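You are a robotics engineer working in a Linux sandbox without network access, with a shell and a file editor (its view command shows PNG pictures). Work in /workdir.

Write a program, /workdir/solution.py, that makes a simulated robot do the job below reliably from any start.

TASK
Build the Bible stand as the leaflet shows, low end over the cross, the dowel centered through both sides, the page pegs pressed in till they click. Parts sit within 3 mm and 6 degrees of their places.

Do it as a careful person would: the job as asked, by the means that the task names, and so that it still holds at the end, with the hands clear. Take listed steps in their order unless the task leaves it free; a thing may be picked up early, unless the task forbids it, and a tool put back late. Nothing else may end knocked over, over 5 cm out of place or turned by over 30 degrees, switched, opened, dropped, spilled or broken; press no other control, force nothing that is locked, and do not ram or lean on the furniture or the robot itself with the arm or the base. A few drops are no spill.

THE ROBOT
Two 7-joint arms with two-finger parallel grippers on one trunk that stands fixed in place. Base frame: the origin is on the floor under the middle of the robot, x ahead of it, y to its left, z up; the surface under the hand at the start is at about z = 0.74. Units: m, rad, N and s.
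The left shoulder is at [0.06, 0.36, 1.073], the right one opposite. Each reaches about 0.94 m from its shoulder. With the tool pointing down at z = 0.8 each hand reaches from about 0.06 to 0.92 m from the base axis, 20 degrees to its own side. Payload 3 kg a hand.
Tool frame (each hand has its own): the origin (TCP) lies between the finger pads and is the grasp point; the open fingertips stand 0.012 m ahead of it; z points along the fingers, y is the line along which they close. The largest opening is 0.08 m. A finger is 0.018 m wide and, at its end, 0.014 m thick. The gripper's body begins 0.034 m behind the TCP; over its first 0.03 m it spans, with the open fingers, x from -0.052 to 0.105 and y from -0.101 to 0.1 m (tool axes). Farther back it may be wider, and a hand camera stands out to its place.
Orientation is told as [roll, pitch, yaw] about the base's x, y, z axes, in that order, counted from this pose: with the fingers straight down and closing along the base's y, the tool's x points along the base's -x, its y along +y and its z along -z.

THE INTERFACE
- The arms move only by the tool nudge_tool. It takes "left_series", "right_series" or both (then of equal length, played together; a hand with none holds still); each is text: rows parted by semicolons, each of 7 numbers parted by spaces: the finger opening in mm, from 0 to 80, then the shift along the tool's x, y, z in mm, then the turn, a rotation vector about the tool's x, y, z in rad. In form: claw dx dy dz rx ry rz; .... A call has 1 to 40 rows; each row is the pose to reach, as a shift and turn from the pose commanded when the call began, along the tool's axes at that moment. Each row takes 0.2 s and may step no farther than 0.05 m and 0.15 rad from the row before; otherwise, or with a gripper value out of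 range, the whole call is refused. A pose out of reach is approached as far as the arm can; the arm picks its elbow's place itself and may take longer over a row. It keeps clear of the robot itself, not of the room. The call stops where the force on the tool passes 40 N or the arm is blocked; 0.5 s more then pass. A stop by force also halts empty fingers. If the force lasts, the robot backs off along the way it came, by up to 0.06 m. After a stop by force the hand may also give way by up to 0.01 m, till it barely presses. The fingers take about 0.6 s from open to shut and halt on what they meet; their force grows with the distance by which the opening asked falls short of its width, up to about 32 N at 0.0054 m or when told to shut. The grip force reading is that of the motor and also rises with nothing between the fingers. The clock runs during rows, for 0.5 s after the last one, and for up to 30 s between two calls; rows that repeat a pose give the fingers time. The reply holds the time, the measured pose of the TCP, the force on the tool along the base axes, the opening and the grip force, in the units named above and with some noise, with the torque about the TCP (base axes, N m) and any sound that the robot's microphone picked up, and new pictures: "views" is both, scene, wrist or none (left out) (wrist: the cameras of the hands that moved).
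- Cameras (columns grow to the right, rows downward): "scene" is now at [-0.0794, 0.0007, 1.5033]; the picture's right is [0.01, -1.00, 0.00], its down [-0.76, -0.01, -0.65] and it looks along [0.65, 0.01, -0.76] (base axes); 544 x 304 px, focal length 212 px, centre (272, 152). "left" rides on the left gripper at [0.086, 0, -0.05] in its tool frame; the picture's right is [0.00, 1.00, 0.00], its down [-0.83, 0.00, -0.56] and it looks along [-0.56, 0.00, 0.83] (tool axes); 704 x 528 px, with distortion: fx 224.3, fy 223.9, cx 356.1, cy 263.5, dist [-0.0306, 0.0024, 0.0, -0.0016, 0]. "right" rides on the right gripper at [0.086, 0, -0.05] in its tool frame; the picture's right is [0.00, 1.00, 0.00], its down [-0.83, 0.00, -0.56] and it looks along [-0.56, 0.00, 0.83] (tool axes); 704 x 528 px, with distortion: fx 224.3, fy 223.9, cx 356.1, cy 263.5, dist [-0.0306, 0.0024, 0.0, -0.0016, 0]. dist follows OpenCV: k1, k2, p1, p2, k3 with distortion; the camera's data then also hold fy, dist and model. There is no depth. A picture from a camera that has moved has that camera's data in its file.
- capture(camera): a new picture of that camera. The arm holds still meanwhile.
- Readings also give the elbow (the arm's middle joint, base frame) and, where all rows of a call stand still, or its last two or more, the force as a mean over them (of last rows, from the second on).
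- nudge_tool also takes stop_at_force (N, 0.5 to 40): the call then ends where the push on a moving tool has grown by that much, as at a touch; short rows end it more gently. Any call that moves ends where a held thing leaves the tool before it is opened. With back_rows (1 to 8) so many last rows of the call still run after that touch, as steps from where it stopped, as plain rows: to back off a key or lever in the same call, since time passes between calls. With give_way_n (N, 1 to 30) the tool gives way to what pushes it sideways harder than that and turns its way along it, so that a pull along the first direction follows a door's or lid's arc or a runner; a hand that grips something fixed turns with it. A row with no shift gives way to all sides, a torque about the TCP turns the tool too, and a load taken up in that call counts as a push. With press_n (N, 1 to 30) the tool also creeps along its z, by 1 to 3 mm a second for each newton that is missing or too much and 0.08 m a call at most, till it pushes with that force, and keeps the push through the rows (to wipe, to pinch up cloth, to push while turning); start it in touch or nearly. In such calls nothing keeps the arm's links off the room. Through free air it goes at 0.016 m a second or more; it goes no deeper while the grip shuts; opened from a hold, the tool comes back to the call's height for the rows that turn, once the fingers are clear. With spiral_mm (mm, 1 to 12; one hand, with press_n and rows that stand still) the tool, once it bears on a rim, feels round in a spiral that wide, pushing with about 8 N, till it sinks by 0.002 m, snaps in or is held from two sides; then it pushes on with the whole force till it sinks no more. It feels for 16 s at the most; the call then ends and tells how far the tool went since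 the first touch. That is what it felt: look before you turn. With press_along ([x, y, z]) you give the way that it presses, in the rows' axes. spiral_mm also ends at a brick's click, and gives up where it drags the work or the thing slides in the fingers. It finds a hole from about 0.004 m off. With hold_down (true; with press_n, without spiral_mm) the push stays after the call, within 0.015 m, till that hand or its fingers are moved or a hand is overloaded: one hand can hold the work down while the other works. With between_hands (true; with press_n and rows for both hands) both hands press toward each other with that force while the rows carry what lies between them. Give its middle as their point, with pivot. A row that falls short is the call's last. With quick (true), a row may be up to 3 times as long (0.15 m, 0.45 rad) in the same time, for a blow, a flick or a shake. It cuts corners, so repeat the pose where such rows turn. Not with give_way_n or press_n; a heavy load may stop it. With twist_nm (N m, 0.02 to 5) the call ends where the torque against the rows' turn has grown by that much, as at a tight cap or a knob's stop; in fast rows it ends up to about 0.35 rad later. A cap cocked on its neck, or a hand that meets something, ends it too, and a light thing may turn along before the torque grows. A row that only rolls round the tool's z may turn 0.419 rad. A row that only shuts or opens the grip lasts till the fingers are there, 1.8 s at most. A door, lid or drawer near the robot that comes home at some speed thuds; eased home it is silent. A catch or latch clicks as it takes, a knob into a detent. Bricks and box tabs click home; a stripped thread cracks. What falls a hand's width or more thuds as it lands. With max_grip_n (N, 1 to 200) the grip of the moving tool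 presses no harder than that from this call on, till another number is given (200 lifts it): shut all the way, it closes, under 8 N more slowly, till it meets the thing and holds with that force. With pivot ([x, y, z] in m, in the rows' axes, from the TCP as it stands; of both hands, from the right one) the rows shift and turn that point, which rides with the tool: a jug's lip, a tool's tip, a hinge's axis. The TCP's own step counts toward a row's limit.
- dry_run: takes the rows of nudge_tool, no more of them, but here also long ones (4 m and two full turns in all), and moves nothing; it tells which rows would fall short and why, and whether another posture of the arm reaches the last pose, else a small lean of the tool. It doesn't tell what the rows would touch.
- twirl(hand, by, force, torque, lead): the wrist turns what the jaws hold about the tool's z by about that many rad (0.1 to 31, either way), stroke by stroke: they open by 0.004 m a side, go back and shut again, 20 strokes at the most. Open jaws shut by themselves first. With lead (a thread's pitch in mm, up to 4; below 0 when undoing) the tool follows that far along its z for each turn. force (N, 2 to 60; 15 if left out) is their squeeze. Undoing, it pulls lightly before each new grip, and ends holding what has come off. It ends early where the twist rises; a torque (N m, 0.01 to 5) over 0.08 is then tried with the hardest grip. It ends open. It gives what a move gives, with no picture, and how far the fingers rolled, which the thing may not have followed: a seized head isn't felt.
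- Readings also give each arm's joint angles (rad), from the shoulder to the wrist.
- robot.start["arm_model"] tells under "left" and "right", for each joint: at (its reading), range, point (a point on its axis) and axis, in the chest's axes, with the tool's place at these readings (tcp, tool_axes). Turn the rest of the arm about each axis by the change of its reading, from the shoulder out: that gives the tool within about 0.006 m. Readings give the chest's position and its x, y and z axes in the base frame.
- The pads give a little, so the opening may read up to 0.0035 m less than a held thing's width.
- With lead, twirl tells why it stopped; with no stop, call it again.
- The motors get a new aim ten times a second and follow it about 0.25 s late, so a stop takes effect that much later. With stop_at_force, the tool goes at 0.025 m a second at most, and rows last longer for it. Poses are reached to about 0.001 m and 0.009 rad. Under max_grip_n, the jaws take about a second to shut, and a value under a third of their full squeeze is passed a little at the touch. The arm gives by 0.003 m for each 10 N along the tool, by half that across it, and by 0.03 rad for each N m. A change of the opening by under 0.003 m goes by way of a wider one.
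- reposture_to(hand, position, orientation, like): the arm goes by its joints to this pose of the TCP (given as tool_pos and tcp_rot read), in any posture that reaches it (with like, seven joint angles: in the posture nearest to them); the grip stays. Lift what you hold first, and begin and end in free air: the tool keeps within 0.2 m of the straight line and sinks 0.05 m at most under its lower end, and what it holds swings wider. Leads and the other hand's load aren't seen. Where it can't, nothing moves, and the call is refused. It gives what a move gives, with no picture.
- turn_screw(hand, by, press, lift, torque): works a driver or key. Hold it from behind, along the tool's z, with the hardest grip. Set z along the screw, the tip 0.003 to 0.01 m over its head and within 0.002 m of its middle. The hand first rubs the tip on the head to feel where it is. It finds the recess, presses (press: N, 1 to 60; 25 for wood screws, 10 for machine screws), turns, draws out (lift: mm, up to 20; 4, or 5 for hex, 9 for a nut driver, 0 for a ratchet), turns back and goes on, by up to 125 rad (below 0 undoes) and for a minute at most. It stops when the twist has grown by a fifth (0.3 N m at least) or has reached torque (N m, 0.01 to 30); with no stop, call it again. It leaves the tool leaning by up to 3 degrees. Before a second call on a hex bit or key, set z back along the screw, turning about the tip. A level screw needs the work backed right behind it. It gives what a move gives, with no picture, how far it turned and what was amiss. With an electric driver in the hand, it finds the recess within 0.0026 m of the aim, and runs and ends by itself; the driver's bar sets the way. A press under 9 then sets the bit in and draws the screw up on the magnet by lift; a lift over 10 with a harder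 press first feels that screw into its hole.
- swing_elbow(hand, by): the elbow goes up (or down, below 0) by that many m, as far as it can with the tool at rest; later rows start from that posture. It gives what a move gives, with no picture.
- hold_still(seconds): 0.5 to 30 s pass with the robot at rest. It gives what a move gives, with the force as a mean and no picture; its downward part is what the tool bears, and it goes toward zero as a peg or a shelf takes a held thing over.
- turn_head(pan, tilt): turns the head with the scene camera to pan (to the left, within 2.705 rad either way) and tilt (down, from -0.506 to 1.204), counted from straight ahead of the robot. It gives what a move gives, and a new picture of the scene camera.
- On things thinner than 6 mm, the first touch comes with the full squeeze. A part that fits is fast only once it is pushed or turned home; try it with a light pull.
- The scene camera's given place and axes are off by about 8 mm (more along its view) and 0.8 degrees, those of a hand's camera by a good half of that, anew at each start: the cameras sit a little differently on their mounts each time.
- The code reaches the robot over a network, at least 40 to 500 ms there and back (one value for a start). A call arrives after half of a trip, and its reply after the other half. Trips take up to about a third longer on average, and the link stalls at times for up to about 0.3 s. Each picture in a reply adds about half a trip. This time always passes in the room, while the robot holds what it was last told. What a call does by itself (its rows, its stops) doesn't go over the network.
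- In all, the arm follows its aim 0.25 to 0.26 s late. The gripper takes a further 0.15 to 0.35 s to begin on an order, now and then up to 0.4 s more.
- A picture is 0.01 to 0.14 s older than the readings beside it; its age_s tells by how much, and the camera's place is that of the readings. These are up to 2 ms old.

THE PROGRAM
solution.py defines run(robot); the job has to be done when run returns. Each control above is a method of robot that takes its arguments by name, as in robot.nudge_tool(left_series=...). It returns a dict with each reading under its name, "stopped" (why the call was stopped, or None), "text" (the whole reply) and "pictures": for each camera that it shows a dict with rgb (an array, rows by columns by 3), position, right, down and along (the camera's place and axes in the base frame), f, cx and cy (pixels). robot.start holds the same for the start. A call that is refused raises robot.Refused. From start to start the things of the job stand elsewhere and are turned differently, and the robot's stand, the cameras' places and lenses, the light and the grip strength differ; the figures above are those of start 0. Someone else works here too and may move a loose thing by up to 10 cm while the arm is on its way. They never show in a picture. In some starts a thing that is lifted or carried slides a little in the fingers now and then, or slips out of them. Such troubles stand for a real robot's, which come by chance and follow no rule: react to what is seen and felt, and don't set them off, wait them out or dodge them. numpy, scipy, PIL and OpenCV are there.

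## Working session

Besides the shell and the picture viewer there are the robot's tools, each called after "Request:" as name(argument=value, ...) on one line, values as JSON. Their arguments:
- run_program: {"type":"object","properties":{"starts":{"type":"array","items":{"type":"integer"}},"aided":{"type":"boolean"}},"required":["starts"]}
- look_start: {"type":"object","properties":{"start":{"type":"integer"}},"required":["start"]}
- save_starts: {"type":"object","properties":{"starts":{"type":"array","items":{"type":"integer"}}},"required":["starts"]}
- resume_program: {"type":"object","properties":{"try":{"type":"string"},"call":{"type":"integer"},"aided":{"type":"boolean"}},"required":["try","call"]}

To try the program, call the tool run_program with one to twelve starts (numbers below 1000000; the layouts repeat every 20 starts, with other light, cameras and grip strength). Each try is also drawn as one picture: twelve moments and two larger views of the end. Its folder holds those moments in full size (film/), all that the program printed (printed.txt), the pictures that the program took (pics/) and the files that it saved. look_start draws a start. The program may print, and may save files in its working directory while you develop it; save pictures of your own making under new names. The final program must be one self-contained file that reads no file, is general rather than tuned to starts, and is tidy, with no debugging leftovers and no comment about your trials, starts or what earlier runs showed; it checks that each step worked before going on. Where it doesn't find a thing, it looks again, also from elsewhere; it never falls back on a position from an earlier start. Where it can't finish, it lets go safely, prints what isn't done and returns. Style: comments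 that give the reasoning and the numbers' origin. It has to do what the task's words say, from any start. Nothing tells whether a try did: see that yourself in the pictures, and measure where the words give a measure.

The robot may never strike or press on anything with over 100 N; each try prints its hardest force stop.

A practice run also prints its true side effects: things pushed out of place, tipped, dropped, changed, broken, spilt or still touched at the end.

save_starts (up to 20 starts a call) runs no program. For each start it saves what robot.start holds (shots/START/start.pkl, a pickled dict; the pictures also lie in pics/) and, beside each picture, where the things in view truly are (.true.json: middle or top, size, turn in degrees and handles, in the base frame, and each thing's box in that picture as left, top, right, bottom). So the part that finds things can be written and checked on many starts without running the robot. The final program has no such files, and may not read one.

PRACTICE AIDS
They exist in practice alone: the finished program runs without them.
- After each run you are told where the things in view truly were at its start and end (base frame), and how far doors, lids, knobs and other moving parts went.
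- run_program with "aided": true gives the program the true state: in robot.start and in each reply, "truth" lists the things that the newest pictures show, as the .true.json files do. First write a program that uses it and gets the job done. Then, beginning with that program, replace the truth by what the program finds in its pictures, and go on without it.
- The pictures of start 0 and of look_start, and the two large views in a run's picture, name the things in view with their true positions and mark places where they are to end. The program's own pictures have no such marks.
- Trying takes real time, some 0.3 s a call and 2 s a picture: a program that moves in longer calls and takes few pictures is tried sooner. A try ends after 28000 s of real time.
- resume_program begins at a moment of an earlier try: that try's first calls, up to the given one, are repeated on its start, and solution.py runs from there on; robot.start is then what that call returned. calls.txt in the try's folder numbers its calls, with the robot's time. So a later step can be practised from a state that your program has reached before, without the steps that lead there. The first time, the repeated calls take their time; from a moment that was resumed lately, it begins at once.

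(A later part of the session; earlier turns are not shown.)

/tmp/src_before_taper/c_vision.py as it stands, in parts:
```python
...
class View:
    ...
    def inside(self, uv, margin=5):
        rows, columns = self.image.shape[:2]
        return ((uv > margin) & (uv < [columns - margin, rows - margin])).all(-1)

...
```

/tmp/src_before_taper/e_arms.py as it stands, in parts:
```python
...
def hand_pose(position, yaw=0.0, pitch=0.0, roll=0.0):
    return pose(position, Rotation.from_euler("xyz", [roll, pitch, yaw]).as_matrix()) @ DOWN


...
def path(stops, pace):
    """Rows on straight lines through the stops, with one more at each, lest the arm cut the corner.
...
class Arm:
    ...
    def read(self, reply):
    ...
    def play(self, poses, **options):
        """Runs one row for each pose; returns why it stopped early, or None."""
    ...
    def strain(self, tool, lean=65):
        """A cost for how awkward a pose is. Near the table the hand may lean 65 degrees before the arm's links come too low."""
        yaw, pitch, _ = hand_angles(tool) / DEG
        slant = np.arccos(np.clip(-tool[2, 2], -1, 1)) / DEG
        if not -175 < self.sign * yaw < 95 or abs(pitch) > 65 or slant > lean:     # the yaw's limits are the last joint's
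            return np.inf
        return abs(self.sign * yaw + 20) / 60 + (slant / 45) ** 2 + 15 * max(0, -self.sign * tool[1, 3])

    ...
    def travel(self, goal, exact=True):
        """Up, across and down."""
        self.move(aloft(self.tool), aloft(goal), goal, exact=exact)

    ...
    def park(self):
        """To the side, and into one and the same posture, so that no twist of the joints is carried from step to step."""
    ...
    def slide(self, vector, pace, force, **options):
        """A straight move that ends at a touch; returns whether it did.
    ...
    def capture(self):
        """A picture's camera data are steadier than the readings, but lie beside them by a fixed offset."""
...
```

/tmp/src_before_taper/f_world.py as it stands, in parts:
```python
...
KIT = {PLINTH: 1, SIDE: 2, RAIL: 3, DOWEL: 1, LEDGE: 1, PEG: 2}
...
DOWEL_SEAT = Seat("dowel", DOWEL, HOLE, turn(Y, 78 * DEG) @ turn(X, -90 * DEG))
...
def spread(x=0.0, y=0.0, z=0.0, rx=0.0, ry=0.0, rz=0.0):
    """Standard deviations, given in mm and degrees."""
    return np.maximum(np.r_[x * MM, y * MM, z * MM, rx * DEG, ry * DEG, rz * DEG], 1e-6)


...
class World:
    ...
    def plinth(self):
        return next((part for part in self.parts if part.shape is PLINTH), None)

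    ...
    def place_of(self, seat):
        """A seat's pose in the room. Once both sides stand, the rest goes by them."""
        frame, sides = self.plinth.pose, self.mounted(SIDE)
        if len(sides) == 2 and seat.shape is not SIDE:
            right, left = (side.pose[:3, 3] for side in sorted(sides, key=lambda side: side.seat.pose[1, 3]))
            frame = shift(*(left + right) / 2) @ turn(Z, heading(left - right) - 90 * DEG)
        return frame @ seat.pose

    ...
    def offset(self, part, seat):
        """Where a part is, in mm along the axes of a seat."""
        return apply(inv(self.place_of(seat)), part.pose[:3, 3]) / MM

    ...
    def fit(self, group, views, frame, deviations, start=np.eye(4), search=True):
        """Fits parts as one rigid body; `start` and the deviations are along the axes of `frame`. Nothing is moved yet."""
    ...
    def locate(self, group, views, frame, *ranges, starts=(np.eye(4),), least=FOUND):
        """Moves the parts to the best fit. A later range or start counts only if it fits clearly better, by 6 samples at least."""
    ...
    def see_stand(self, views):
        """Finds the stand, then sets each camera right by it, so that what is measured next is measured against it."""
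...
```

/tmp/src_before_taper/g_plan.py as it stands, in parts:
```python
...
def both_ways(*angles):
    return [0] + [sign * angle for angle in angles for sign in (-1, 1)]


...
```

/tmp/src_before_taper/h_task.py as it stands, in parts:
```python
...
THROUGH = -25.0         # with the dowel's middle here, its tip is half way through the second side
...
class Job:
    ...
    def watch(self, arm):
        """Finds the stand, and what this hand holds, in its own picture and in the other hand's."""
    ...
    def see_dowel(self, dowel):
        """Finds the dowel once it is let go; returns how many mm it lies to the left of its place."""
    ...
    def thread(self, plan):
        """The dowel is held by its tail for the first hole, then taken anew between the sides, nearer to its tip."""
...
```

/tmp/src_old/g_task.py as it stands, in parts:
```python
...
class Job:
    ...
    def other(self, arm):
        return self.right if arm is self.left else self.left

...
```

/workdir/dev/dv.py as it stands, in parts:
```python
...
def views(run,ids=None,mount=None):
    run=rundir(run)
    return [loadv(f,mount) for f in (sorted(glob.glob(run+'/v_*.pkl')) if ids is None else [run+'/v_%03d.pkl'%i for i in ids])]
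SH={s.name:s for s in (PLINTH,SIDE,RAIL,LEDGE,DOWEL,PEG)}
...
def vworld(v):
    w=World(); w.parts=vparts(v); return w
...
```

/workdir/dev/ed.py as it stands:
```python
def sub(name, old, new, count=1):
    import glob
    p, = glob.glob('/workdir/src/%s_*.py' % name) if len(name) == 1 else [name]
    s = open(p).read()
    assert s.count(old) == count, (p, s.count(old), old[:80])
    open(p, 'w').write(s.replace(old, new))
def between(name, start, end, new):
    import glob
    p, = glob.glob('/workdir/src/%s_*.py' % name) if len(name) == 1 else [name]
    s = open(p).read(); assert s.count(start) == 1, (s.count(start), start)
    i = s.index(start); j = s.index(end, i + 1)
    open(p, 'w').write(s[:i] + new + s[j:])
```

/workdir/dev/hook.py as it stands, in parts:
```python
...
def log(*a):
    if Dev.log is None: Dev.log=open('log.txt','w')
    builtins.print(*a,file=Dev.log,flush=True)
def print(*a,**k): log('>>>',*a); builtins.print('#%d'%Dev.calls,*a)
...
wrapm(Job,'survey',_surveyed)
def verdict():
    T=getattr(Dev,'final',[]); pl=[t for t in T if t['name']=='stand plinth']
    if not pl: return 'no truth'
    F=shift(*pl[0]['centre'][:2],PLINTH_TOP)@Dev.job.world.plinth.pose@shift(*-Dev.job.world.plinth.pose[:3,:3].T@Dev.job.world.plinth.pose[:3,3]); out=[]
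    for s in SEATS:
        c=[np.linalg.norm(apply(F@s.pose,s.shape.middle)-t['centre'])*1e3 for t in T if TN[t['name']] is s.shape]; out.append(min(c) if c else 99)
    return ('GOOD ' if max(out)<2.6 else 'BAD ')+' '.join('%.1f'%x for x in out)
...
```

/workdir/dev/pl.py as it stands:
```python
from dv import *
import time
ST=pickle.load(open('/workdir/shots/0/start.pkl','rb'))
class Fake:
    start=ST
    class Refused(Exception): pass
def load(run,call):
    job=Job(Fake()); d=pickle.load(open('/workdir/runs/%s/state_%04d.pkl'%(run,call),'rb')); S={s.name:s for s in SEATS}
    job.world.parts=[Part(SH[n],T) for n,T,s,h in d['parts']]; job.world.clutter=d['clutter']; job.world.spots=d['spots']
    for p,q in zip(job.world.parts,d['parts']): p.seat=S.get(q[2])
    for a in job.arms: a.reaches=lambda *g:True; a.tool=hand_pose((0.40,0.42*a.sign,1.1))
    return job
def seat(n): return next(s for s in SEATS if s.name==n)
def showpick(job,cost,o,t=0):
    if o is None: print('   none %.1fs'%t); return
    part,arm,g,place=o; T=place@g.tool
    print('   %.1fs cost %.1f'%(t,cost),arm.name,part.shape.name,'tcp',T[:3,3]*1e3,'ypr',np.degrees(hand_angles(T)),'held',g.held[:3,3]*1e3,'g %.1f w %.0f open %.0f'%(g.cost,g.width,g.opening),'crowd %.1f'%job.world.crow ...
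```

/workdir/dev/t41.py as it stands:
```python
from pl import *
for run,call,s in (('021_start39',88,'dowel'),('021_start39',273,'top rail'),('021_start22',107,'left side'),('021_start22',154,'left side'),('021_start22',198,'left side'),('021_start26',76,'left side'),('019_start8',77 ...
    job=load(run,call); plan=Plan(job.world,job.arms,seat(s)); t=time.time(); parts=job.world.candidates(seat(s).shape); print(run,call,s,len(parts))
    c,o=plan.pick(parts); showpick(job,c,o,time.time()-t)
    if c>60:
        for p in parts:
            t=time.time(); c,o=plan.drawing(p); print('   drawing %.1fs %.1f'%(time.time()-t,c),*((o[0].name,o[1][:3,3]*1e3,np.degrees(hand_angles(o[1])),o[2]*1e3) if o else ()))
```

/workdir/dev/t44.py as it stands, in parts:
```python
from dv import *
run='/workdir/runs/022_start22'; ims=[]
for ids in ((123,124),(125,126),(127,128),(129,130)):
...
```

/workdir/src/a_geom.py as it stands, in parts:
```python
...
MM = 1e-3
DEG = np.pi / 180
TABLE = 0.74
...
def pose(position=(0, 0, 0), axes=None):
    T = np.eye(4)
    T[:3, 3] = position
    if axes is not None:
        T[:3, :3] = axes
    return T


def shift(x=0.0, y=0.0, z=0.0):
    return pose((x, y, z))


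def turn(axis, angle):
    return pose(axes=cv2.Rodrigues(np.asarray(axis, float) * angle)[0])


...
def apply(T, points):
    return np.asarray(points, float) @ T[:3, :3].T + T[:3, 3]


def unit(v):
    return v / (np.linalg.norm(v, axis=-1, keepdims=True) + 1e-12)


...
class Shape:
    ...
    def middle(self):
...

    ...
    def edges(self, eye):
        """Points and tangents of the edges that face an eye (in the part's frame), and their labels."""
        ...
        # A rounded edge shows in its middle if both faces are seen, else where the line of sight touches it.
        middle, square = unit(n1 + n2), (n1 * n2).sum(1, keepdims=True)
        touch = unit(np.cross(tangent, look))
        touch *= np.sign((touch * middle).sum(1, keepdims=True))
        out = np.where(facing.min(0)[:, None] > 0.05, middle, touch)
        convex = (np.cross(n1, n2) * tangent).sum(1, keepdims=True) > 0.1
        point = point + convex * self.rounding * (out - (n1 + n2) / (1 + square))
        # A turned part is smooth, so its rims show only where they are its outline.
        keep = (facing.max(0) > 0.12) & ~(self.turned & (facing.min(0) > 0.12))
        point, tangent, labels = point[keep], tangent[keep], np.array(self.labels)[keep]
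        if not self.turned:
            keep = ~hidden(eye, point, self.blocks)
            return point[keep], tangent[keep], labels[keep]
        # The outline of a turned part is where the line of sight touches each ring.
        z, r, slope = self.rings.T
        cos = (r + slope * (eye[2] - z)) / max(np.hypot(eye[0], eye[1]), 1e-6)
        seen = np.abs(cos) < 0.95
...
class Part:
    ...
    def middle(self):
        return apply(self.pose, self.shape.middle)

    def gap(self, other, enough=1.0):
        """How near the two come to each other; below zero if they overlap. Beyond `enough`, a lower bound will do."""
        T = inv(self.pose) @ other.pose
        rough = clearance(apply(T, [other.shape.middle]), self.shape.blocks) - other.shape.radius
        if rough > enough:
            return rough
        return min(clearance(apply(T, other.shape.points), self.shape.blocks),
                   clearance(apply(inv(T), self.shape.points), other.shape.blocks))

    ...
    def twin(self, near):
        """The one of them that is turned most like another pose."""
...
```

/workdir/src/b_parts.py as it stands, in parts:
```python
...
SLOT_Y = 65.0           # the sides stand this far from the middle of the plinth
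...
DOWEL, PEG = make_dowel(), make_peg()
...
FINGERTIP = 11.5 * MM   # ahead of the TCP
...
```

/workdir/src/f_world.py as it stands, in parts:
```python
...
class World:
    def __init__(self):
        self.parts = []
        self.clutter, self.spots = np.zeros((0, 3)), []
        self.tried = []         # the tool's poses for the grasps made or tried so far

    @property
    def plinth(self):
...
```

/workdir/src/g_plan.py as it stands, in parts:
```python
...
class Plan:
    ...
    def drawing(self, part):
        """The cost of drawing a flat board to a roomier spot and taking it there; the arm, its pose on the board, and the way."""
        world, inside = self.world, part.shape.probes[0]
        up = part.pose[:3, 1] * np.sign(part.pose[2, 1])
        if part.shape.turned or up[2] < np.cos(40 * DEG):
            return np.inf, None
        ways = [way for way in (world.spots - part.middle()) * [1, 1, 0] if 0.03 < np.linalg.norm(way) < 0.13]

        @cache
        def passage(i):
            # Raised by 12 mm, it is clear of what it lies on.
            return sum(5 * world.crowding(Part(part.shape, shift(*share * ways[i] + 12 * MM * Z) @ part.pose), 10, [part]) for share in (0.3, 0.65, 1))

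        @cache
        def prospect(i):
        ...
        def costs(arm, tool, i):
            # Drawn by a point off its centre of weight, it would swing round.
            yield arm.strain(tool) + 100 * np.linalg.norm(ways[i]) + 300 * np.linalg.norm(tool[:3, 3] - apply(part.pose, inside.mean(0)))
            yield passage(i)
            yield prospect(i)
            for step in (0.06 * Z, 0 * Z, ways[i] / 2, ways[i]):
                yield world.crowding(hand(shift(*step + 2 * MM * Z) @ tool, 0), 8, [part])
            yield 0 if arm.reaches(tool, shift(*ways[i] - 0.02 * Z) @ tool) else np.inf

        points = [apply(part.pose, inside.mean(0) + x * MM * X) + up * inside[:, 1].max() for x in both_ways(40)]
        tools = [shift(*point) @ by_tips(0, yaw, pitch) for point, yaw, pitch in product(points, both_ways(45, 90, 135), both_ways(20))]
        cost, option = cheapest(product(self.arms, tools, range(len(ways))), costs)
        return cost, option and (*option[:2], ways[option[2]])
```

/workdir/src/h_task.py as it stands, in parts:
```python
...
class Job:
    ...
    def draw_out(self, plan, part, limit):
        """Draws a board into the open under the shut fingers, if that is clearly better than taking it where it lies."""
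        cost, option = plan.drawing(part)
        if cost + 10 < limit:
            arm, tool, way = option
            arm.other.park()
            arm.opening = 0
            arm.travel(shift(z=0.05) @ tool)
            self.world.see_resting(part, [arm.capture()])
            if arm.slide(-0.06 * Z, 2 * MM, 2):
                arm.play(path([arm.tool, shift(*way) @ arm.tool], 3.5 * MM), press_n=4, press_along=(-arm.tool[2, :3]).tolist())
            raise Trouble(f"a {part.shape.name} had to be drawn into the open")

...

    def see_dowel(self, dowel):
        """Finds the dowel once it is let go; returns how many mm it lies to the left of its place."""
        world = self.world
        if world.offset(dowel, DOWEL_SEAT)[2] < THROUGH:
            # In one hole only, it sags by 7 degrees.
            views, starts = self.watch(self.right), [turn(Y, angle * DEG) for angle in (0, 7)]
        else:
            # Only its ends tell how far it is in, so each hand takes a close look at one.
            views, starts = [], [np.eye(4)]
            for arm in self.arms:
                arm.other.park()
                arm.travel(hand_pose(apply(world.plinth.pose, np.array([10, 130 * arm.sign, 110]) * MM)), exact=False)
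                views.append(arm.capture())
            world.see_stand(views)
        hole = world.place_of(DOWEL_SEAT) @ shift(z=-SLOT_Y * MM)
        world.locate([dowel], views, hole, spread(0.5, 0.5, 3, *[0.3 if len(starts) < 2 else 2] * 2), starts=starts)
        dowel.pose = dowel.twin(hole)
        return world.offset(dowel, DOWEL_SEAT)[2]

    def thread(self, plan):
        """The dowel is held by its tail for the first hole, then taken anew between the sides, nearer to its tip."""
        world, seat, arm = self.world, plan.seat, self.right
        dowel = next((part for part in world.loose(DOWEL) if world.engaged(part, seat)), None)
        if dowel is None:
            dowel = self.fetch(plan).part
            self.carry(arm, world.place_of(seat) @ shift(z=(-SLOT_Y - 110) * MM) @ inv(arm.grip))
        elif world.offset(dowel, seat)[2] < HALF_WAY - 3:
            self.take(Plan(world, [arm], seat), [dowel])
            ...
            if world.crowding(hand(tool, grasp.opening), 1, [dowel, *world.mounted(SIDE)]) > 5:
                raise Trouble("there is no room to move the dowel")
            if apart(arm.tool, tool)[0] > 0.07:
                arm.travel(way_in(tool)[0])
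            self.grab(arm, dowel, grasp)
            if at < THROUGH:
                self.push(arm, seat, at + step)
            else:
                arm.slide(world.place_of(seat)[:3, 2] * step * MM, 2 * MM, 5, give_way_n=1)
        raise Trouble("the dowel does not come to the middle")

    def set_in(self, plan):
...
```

View /workdir/dev/a.png

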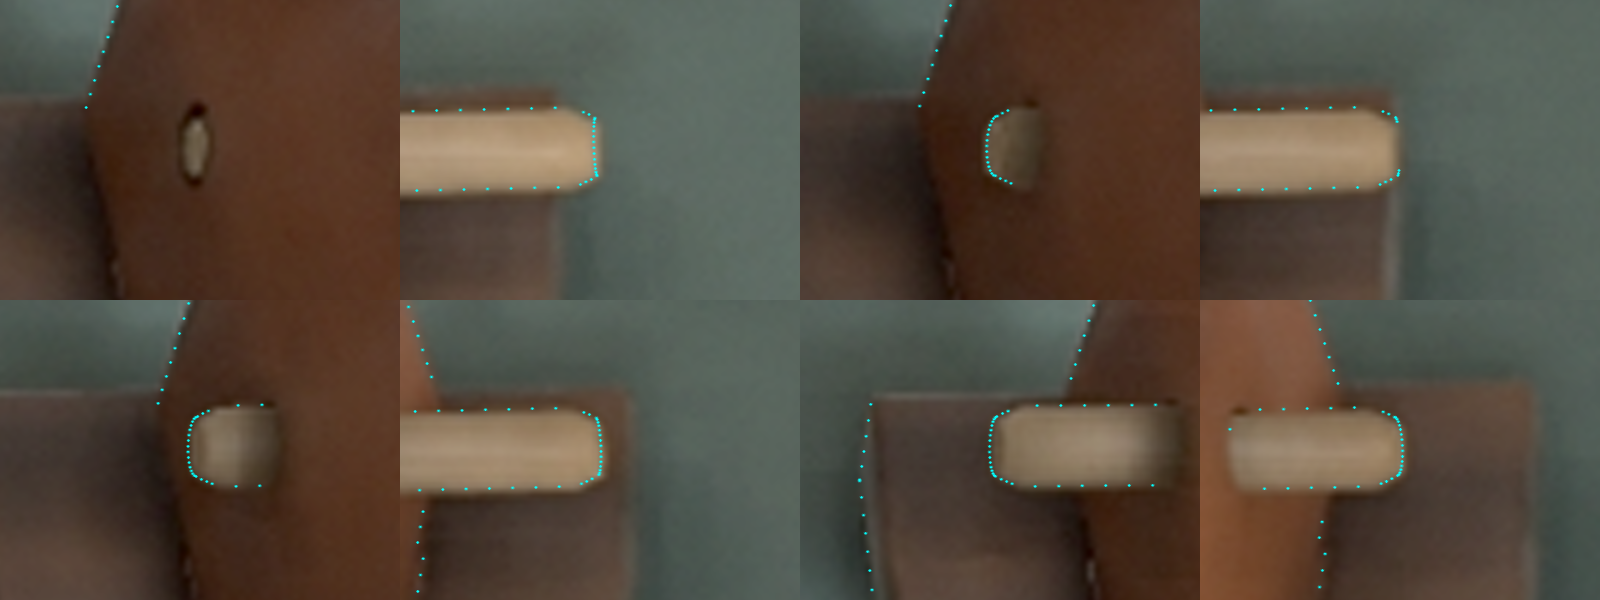

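```bash
cd /workdir/dev; cat > t45.py <<'E'
from dv import *
run='/workdir/runs/022_start22'
V=views(run,(125,126)); w=vworld(V[1]); place=w.place_of(DOWEL_SEAT)
T=place@shift(z=-16.3*MM); eye=apply(inv(T),V[1].eye[:3,3]); print(eye*1e3)
p,t,l=DOWEL.edges(eye); print(p[l=='end-1']*1e3)
point, tangent, n1, n2 = DOWEL.samples.transpose(1, 0, 2); look=unit(eye-point); print(np.c_[point*1e3,(look*n1).sum(1),(look*n2).sum(1)][:32].round(3).tolist())
E
python3 t45.py
```

```text
[-148.39   83.94 -110.94]
[[  0.9   -3.59 -90.  ]
 [  0.18  -3.7  -90.  ]
 [ -0.54  -3.66 -90.  ]
 [ -1.25  -3.48 -90.  ]
 [ -1.9   -3.17 -90.  ]
 [  1.9    3.17 -90.  ]
 [  2.49   2.74 -90.  ]
 [  2.97   2.2  -90.  ]
 [  3.35   1.58 -90.  ]
 [  3.59   0.9  -90.  ]]
[[3.173, -1.904, -90.0, 0.119, -0.993], [2.74, -2.486, -90.0, 0.119, -0.969], [2.203, -2.973, -90.0, 0.12, -0.911], [1.58, -3.345, -90.0, 0.12, -0.818], [0.897, -3.59, -90.0, 0.12, -0.695], [0.18, -3.696, -90.0, 0.121, -0.545], [-0.545, -3.66, -90.0, 0.121, -0.375], [-1.248, -3.483, -90.0, 0.121, -0.189], [-1.904, -3.173, -90.0, 0.122, 0.004], [-2.486, -2.74, -90.0, 0.122, 0.198], [-2.973, -2.203, -90.0, 0.123, 0.385], [-3.345, -1.58, -90.0, 0.123, 0.558], [-3.59, -0.897, -90.0, 0.124, 0.709], [-3.696, -0.18, -90.0, 0.124, 0.833], [-3.66, 0.545, -90.0, 0.124, 0.923], [-3.483, 1.248, -90.0, 0.125, 0.977], [-3.173, 1.904, -90.0, 0.125, 0.992], [-2.74, 2.486, -90.0, 0.124, 0.967], [-2.203, 2.973, -90.0, 0.124, 0.903], [-1.58, 3.345, -90.0, 0.124, 0.803], [-0.897, 3.59, -90.0, 0.124, 0.672], [-0.18, 3.696, -90.0, 0.123, 0.514], [0.545, 3.66, -90.0, 0.123, 0.337], [1.248, 3.483, -90.0, 0.122, 0.148], [1.904, 3.173, -90.0, 0.122, -0.047], [2.486, 2.74, -90.0, 0.121, -0.239], [2.973, 2.203, -90.0, 0.121, -0.421], [3.345, 1.58, -90.0, 0.12, -0.587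], [3.59, 0.897, -90.0, 0.12, -0.73], [3.696, 0.18, -90.0, 0.12, -0.845], [3.66, -0.545, -90.0, 0.12, -0.929], [3.483, -1.248, -90.0, 0.119, -0.979]]
```

```bash
cd /workdir/dev; sed -i 's/(facing.min(0) > 0.12))/(facing.min(0) > 0.14))/' ../src/a_geom.py; cat > t46.py <<'E'
import sys
from dv import *
import re
if sys.argv[1]=='old':
    for f in sorted(glob.glob('/tmp/src_before_taper/[a-y]_*.py')): exec(compile(open(f).read(),f,'exec'),globals())
    import dv; dv.__dict__.update({k:v for k,v in globals().items() if k in ('View','Part','World','SEATS','Sight')}); dv.SH.update({s.name:s for s in KIT})
E={}
for run in sorted(glob.glob('/workdir/runs/021_*')):
    for m in re.finditer(r'locate #\d+ (dowel|peg)\+0 v\[([\d, ]+)\] sup',open(run+'/log.txt').read()):
        V=views(run,[int(i) for i in m[2].split(',')]); w=vworld(V[-1]); name={'dowel':'long dowel','peg':'page peg'}[m[1]]
        tr=[np.array(t['centre']) for t in V[-1].d['truth'] if t['name']==name and 'centre' in t]
        c=[p for p in w.parts if p.shape.name==m[1] and not p.seat]
        if not tr or not c: continue
        tool=V[-1].d['tools'][V[-1].hand][:3,3]; p=min(c,key=lambda p:np.linalg.norm(p.middle()-tool)); t=min(tr,key=lambda t:np.linalg.norm(t-p.middle()))
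        if np.linalg.norm(t-p.middle())>0.008: continue
        two=len({v.hand for v in V})>1
        if two:
            try: w.see_stand(V)
            except Trouble: continue
        F=shift(*p.middle()-p.pose[:3,3])@p.pose
        if m[1]=='dowel' or two: f=w.fit([p],V,F,spread(0.7,0.7,3,0.4,0.4))
        else: f=w.fit([p],V,shift(*p.middle()),spread(2,2,0.2))
        e=(apply(f.motion,p.middle())-t)@p.pose[:3,:3]*1e3
        E.setdefault((m[1],two),[]).append([np.hypot(*e[:2]),e[2],f.support])
for k,v in E.items():
    v=np.array(v); print(sys.argv[1],k,len(v),'lat rms %.2f'%np.sqrt((v[:,0]**2).mean()),'ax mean %.2f rms %.2f max %.1f n>1.5 %d'%(v[:,1].mean(),np.sqrt((v[:,1]**2).mean()),abs(v[:,1]).max(),(abs(v[:,1])>1.5).sum()),'sup %.2f min %.2f'%(v[:,2].mean(),v[:,2].min()))
E
(python3 t46.py old & python3 t46.py new; wait)
```

```text
new ('dowel', False) 20 lat rms 1.08 ax mean 0.89 rms 1.00 max 1.6 n>1.5 2 sup 0.80 min 0.68
new ('dowel', True) 132 lat rms 0.79 ax mean -0.08 rms 1.09 max 3.4 n>1.5 14 sup 0.76 min 0.29
new ('peg', False) 45 lat rms 0.94 ax mean -0.12 rms 0.42 max 1.1 n>1.5 0 sup 0.68 min 0.55
new ('peg', True) 60 lat rms 0.81 ax mean -0.30 rms 0.80 max 3.3 n>1.5 3 sup 0.66 min 0.50
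old ('dowel', False) 20 lat rms 1.15 ax mean 0.68 rms 0.89 max 1.6 n>1.5 2 sup 0.70 min 0.60
old ('dowel', True) 132 lat rms 0.87 ax mean 0.18 rms 1.26 max 4.1 n>1.5 28 sup 0.69 min 0.27
old ('peg', False) 45 lat rms 0.84 ax mean -0.12 rms 0.42 max 1.1 n>1.5 0 sup 0.65 min 0.51
old ('peg', True) 60 lat rms 0.81 ax mean -0.26 rms 0.74 max 3.2 n>1.5 2 sup 0.63 min 0.46
```

```bash
cd /workdir/dev; cat > e.py <<'E'
from ed import *
between('h','    def see_dowel(','    def thread(','''    def see_dowel(self, dowel):
        """Finds the dowel once it is let go; returns how many mm it lies to the left of its place."""
        world = self.world

        def place(y):
            return world.place_of(DOWEL_SEAT) @ shift(z=y * MM)

        at = world.offset(dowel, DOWEL_SEAT)[2]
        if at < THROUGH:
            # In one hole only, it sags by 7 degrees.
            views = self.watch(self.right)
            world.locate([dowel], views, place(-SLOT_Y), spread(0.5, 0.5, 3, 2, 2), starts=[np.eye(4), turn(Y, 7 * DEG)])
            dowel.pose = dowel.twin(place(0))
        else:
            # Only its ends tell how far it is in, so each hand takes a close look at one.
            views = []
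            for arm in self.arms:
                arm.other.park()
                arm.travel(hand_pose(apply(world.plinth.pose, np.array([10, 130 * arm.sign, 110]) * MM)), exact=False)
                views.append(arm.capture())
            world.see_stand(views)
            dowel.pose = place(at)
            world.locate([dowel], views, dowel.pose, spread(0.4, 0.4, 4, 0.1, 0.1))
        return world.offset(dowel, DOWEL_SEAT)[2]

''')
sub('h','''            else:
                arm.slide(world.place_of(seat)[:3, 2] * step * MM, 2 * MM, 5, give_way_n=1)
''','''                continue
            # A stop here comes from its binding, which the hand eases by giving way.
            for _ in range(4):
                if not arm.slide(world.place_of(seat)[:3, 2] * (at + step - world.offset(dowel, seat)[2]) * MM, 2 * MM, 5, give_way_n=1):
                    break
''')
sub('h','''                arm.play(path([arm.tool, shift(*way) @ arm.tool], 3.5 * MM), press_n=4, press_along=(-arm.tool[2, :3]).tolist())
''','''                self.world.drawn += way * part.propped()
                rows = [arm.tool] * 6 + path([arm.tool, shift(*way) @ arm.tool], 4 * MM)      # the push takes a second to build up
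                arm.play(rows, press_n=4, press_along=(-arm.tool[2, :3]).tolist())
''')
sub('a','''    def gap(self''','''    def propped(self):
        """Whether a flat board lies on something else than the table."""
        return self.middle()[2] > TABLE + self.shape.points[:, 1].max() + 2.5 * MM

    def gap(self''')
sub('f','''        self.tried = []         # the tool's poses for the grasps made or tried so far
''','''        self.tried = []         # the tool's poses for the grasps made or tried so far
        self.drawn = np.zeros(3)    # how far boards have been drawn while they lay on something
''')
sub('g','''if 0.03 < np.linalg.norm(way) < 0.13]''','''if 0.015 < np.linalg.norm(way) < 0.125]''')
sub('g','''            # Drawn by a point off its centre of weight, it would swing round.
            yield arm.strain(tool) + 100 * np.linalg.norm(ways[i]) + 300 * np.linalg.norm(tool[:3, 3] - apply(part.pose, inside.mean(0)))
''','''            # A holder under it may come along, and has to stay within 5 cm of its place.
            yield 100 * np.linalg.norm(ways[i]) + 4000 * part.propped() * max(0, np.linalg.norm(world.drawn + ways[i]) - 0.04)
            # Drawn by a point off its centre of weight, it swings round; pressed at its lower end, it spares what it lies on.
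            off = apply(tool, FINGERTIP * Z) - centre
            yield arm.strain(tool) + 200 * np.linalg.norm(off[:2]) + 1500 * max(0, off[2] - lowest)
''')
sub('g','''        points = [apply(part.pose, inside.mean(0) + x * MM * X) + up * inside[:, 1].max() for x in both_ways(40)]
''','''        centre = apply(part.pose, inside.mean(0)) + up * part.shape.points[:, 1].max()
        points = [centre + part.pose[:3, :3] @ (step * inside.std(0)) for step in (0 * X, X, -X, Z, -Z)]
        lowest = np.min(points - centre, 0)[2]
''')
sub('/workdir/dev/hook.py','''def verdict():
''','''def verdict():
    if not any(t['name']=='stand plinth' for t in getattr(Dev,'final',[])): return 'no truth'
''')
E
python3 e.py; python3 t41.py 2>&1 | grep -B2 drawing
```

```text
021_start39 88 dowel 1
   8.2s cost 68.3 right dowel tcp [411.58  11.94 764.33] ypr [98.3  -5.72 -9.18] held [ -8.08   0.   -46.2 ] g 1.8 w 10 open 22 crowd 0.0 gap 5.2
   drawing 0.0s inf
--
021_start22 154 left side 1
   0.4s cost 65.5 right side tcp [ 469.49 -179.4   769.52] ypr [-28.43  28.8   16.94] held [-63.58  -8.09  18.83] g 23.0 w 43 open 59 crowd 0.0 gap 2.9
   drawing 1.6s 55.7 right [ 547.57 -211.09  777.78] [45. -0.  0.] [-32.69 -22.27  -0.  ]
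021_start22 198 left side 1
   none 0.2s
   drawing 1.3s 87.4 right [ 568.47 -180.48  770.01] [90. -0.  0.] [-34.93 -27.74  -0.  ]
--
019_start8 77 left side 1
   0.7s cost 81.5 right side tcp [ 479.51 -140.25  776.82] ypr [-11.33 -30.29  -0.38] held [-66.42 -10.96  21.  ] g 15.5 w 42 open 50 crowd 7.5 gap 1.2
   drawing 2.0s 56.4 right [ 566.01 -138.27  782.44] [45. -0.  0.] [-41.63  -0.75  -0.  ]
--
021_start39 509 left peg 1
   0.4s cost 92.1 left peg tcp [480.88 161.09 755.56] ypr [-170.98   31.44    1.09] held [-9.46 -1.42  7.5 ] g 23.3 w 35 open 54 crowd 0.3 gap 7.6
   drawing 0.0s inf
--
019_start14 395 left peg 1
   0.3s cost 96.0 right peg tcp [402.38  12.43 752.73] ypr [ 8.53  3.3  -0.17] held [-8.44 -0.   13.85] g 13.9 w 12 open 24 crowd 6.7 gap 6.3
   drawing 0.0s inf
```

```bash
cd /workdir; ls; ls src dev; wc -l src/*; cat dev/build.sh
```

```text
__pycache__
dev
pics
runs
shots
solution.py
src
start0
dev:
P0.pkl
a.png
b.png
build.sh
c.png
c0.npy
c0.pkl
dv.py
e.py
e1.py
e2.py
e3.py
e4.py
ed.py
hook.py
kin.py
lib0.py
m_left.png
m_right.png
p1.py
p2.py
p3.py
p4.py
par.sh
pl.py
show.py
sv.py
t1.py
t10.py
t11.py
t12.py
t13.py
t14.py
t15.py
t16.py
t17.py
t18.py
t19.py
t2.py
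t20.py
t21.py
t22.py
t23.py
t24.py
t25.py
t26.py
t27.py
t28.py
t29.py
t3.py
t30.py
t31.py
t32.py
t33.py
t4.py
t40.py
t41.py
t42.py
t43.py
t44.py
t45.py
t46.py
t5.py
t6.py
t7.py
t8.py
t9.py
tab.py
tr.sh
vis0.py
x1.py
x2.py
x3.py

src:
a_geom.py
b_parts.py
c_vision.py
d_volume.py
e_arms.py
f_world.py
g_plan.py
h_task.py
  268 src/a_geom.py
  128 src/b_parts.py
  200 src/c_vision.py
  159 src/d_volume.py
  200 src/e_arms.py
  263 src/f_world.py
  273 src/g_plan.py
  396 src/h_task.py
 1887 total
#!/bin/bash
cd /workdir; cat src/[a-z]_*.py "$@" > solution.py; python3 -m py_compile solution.py && wc -l solution.py
```

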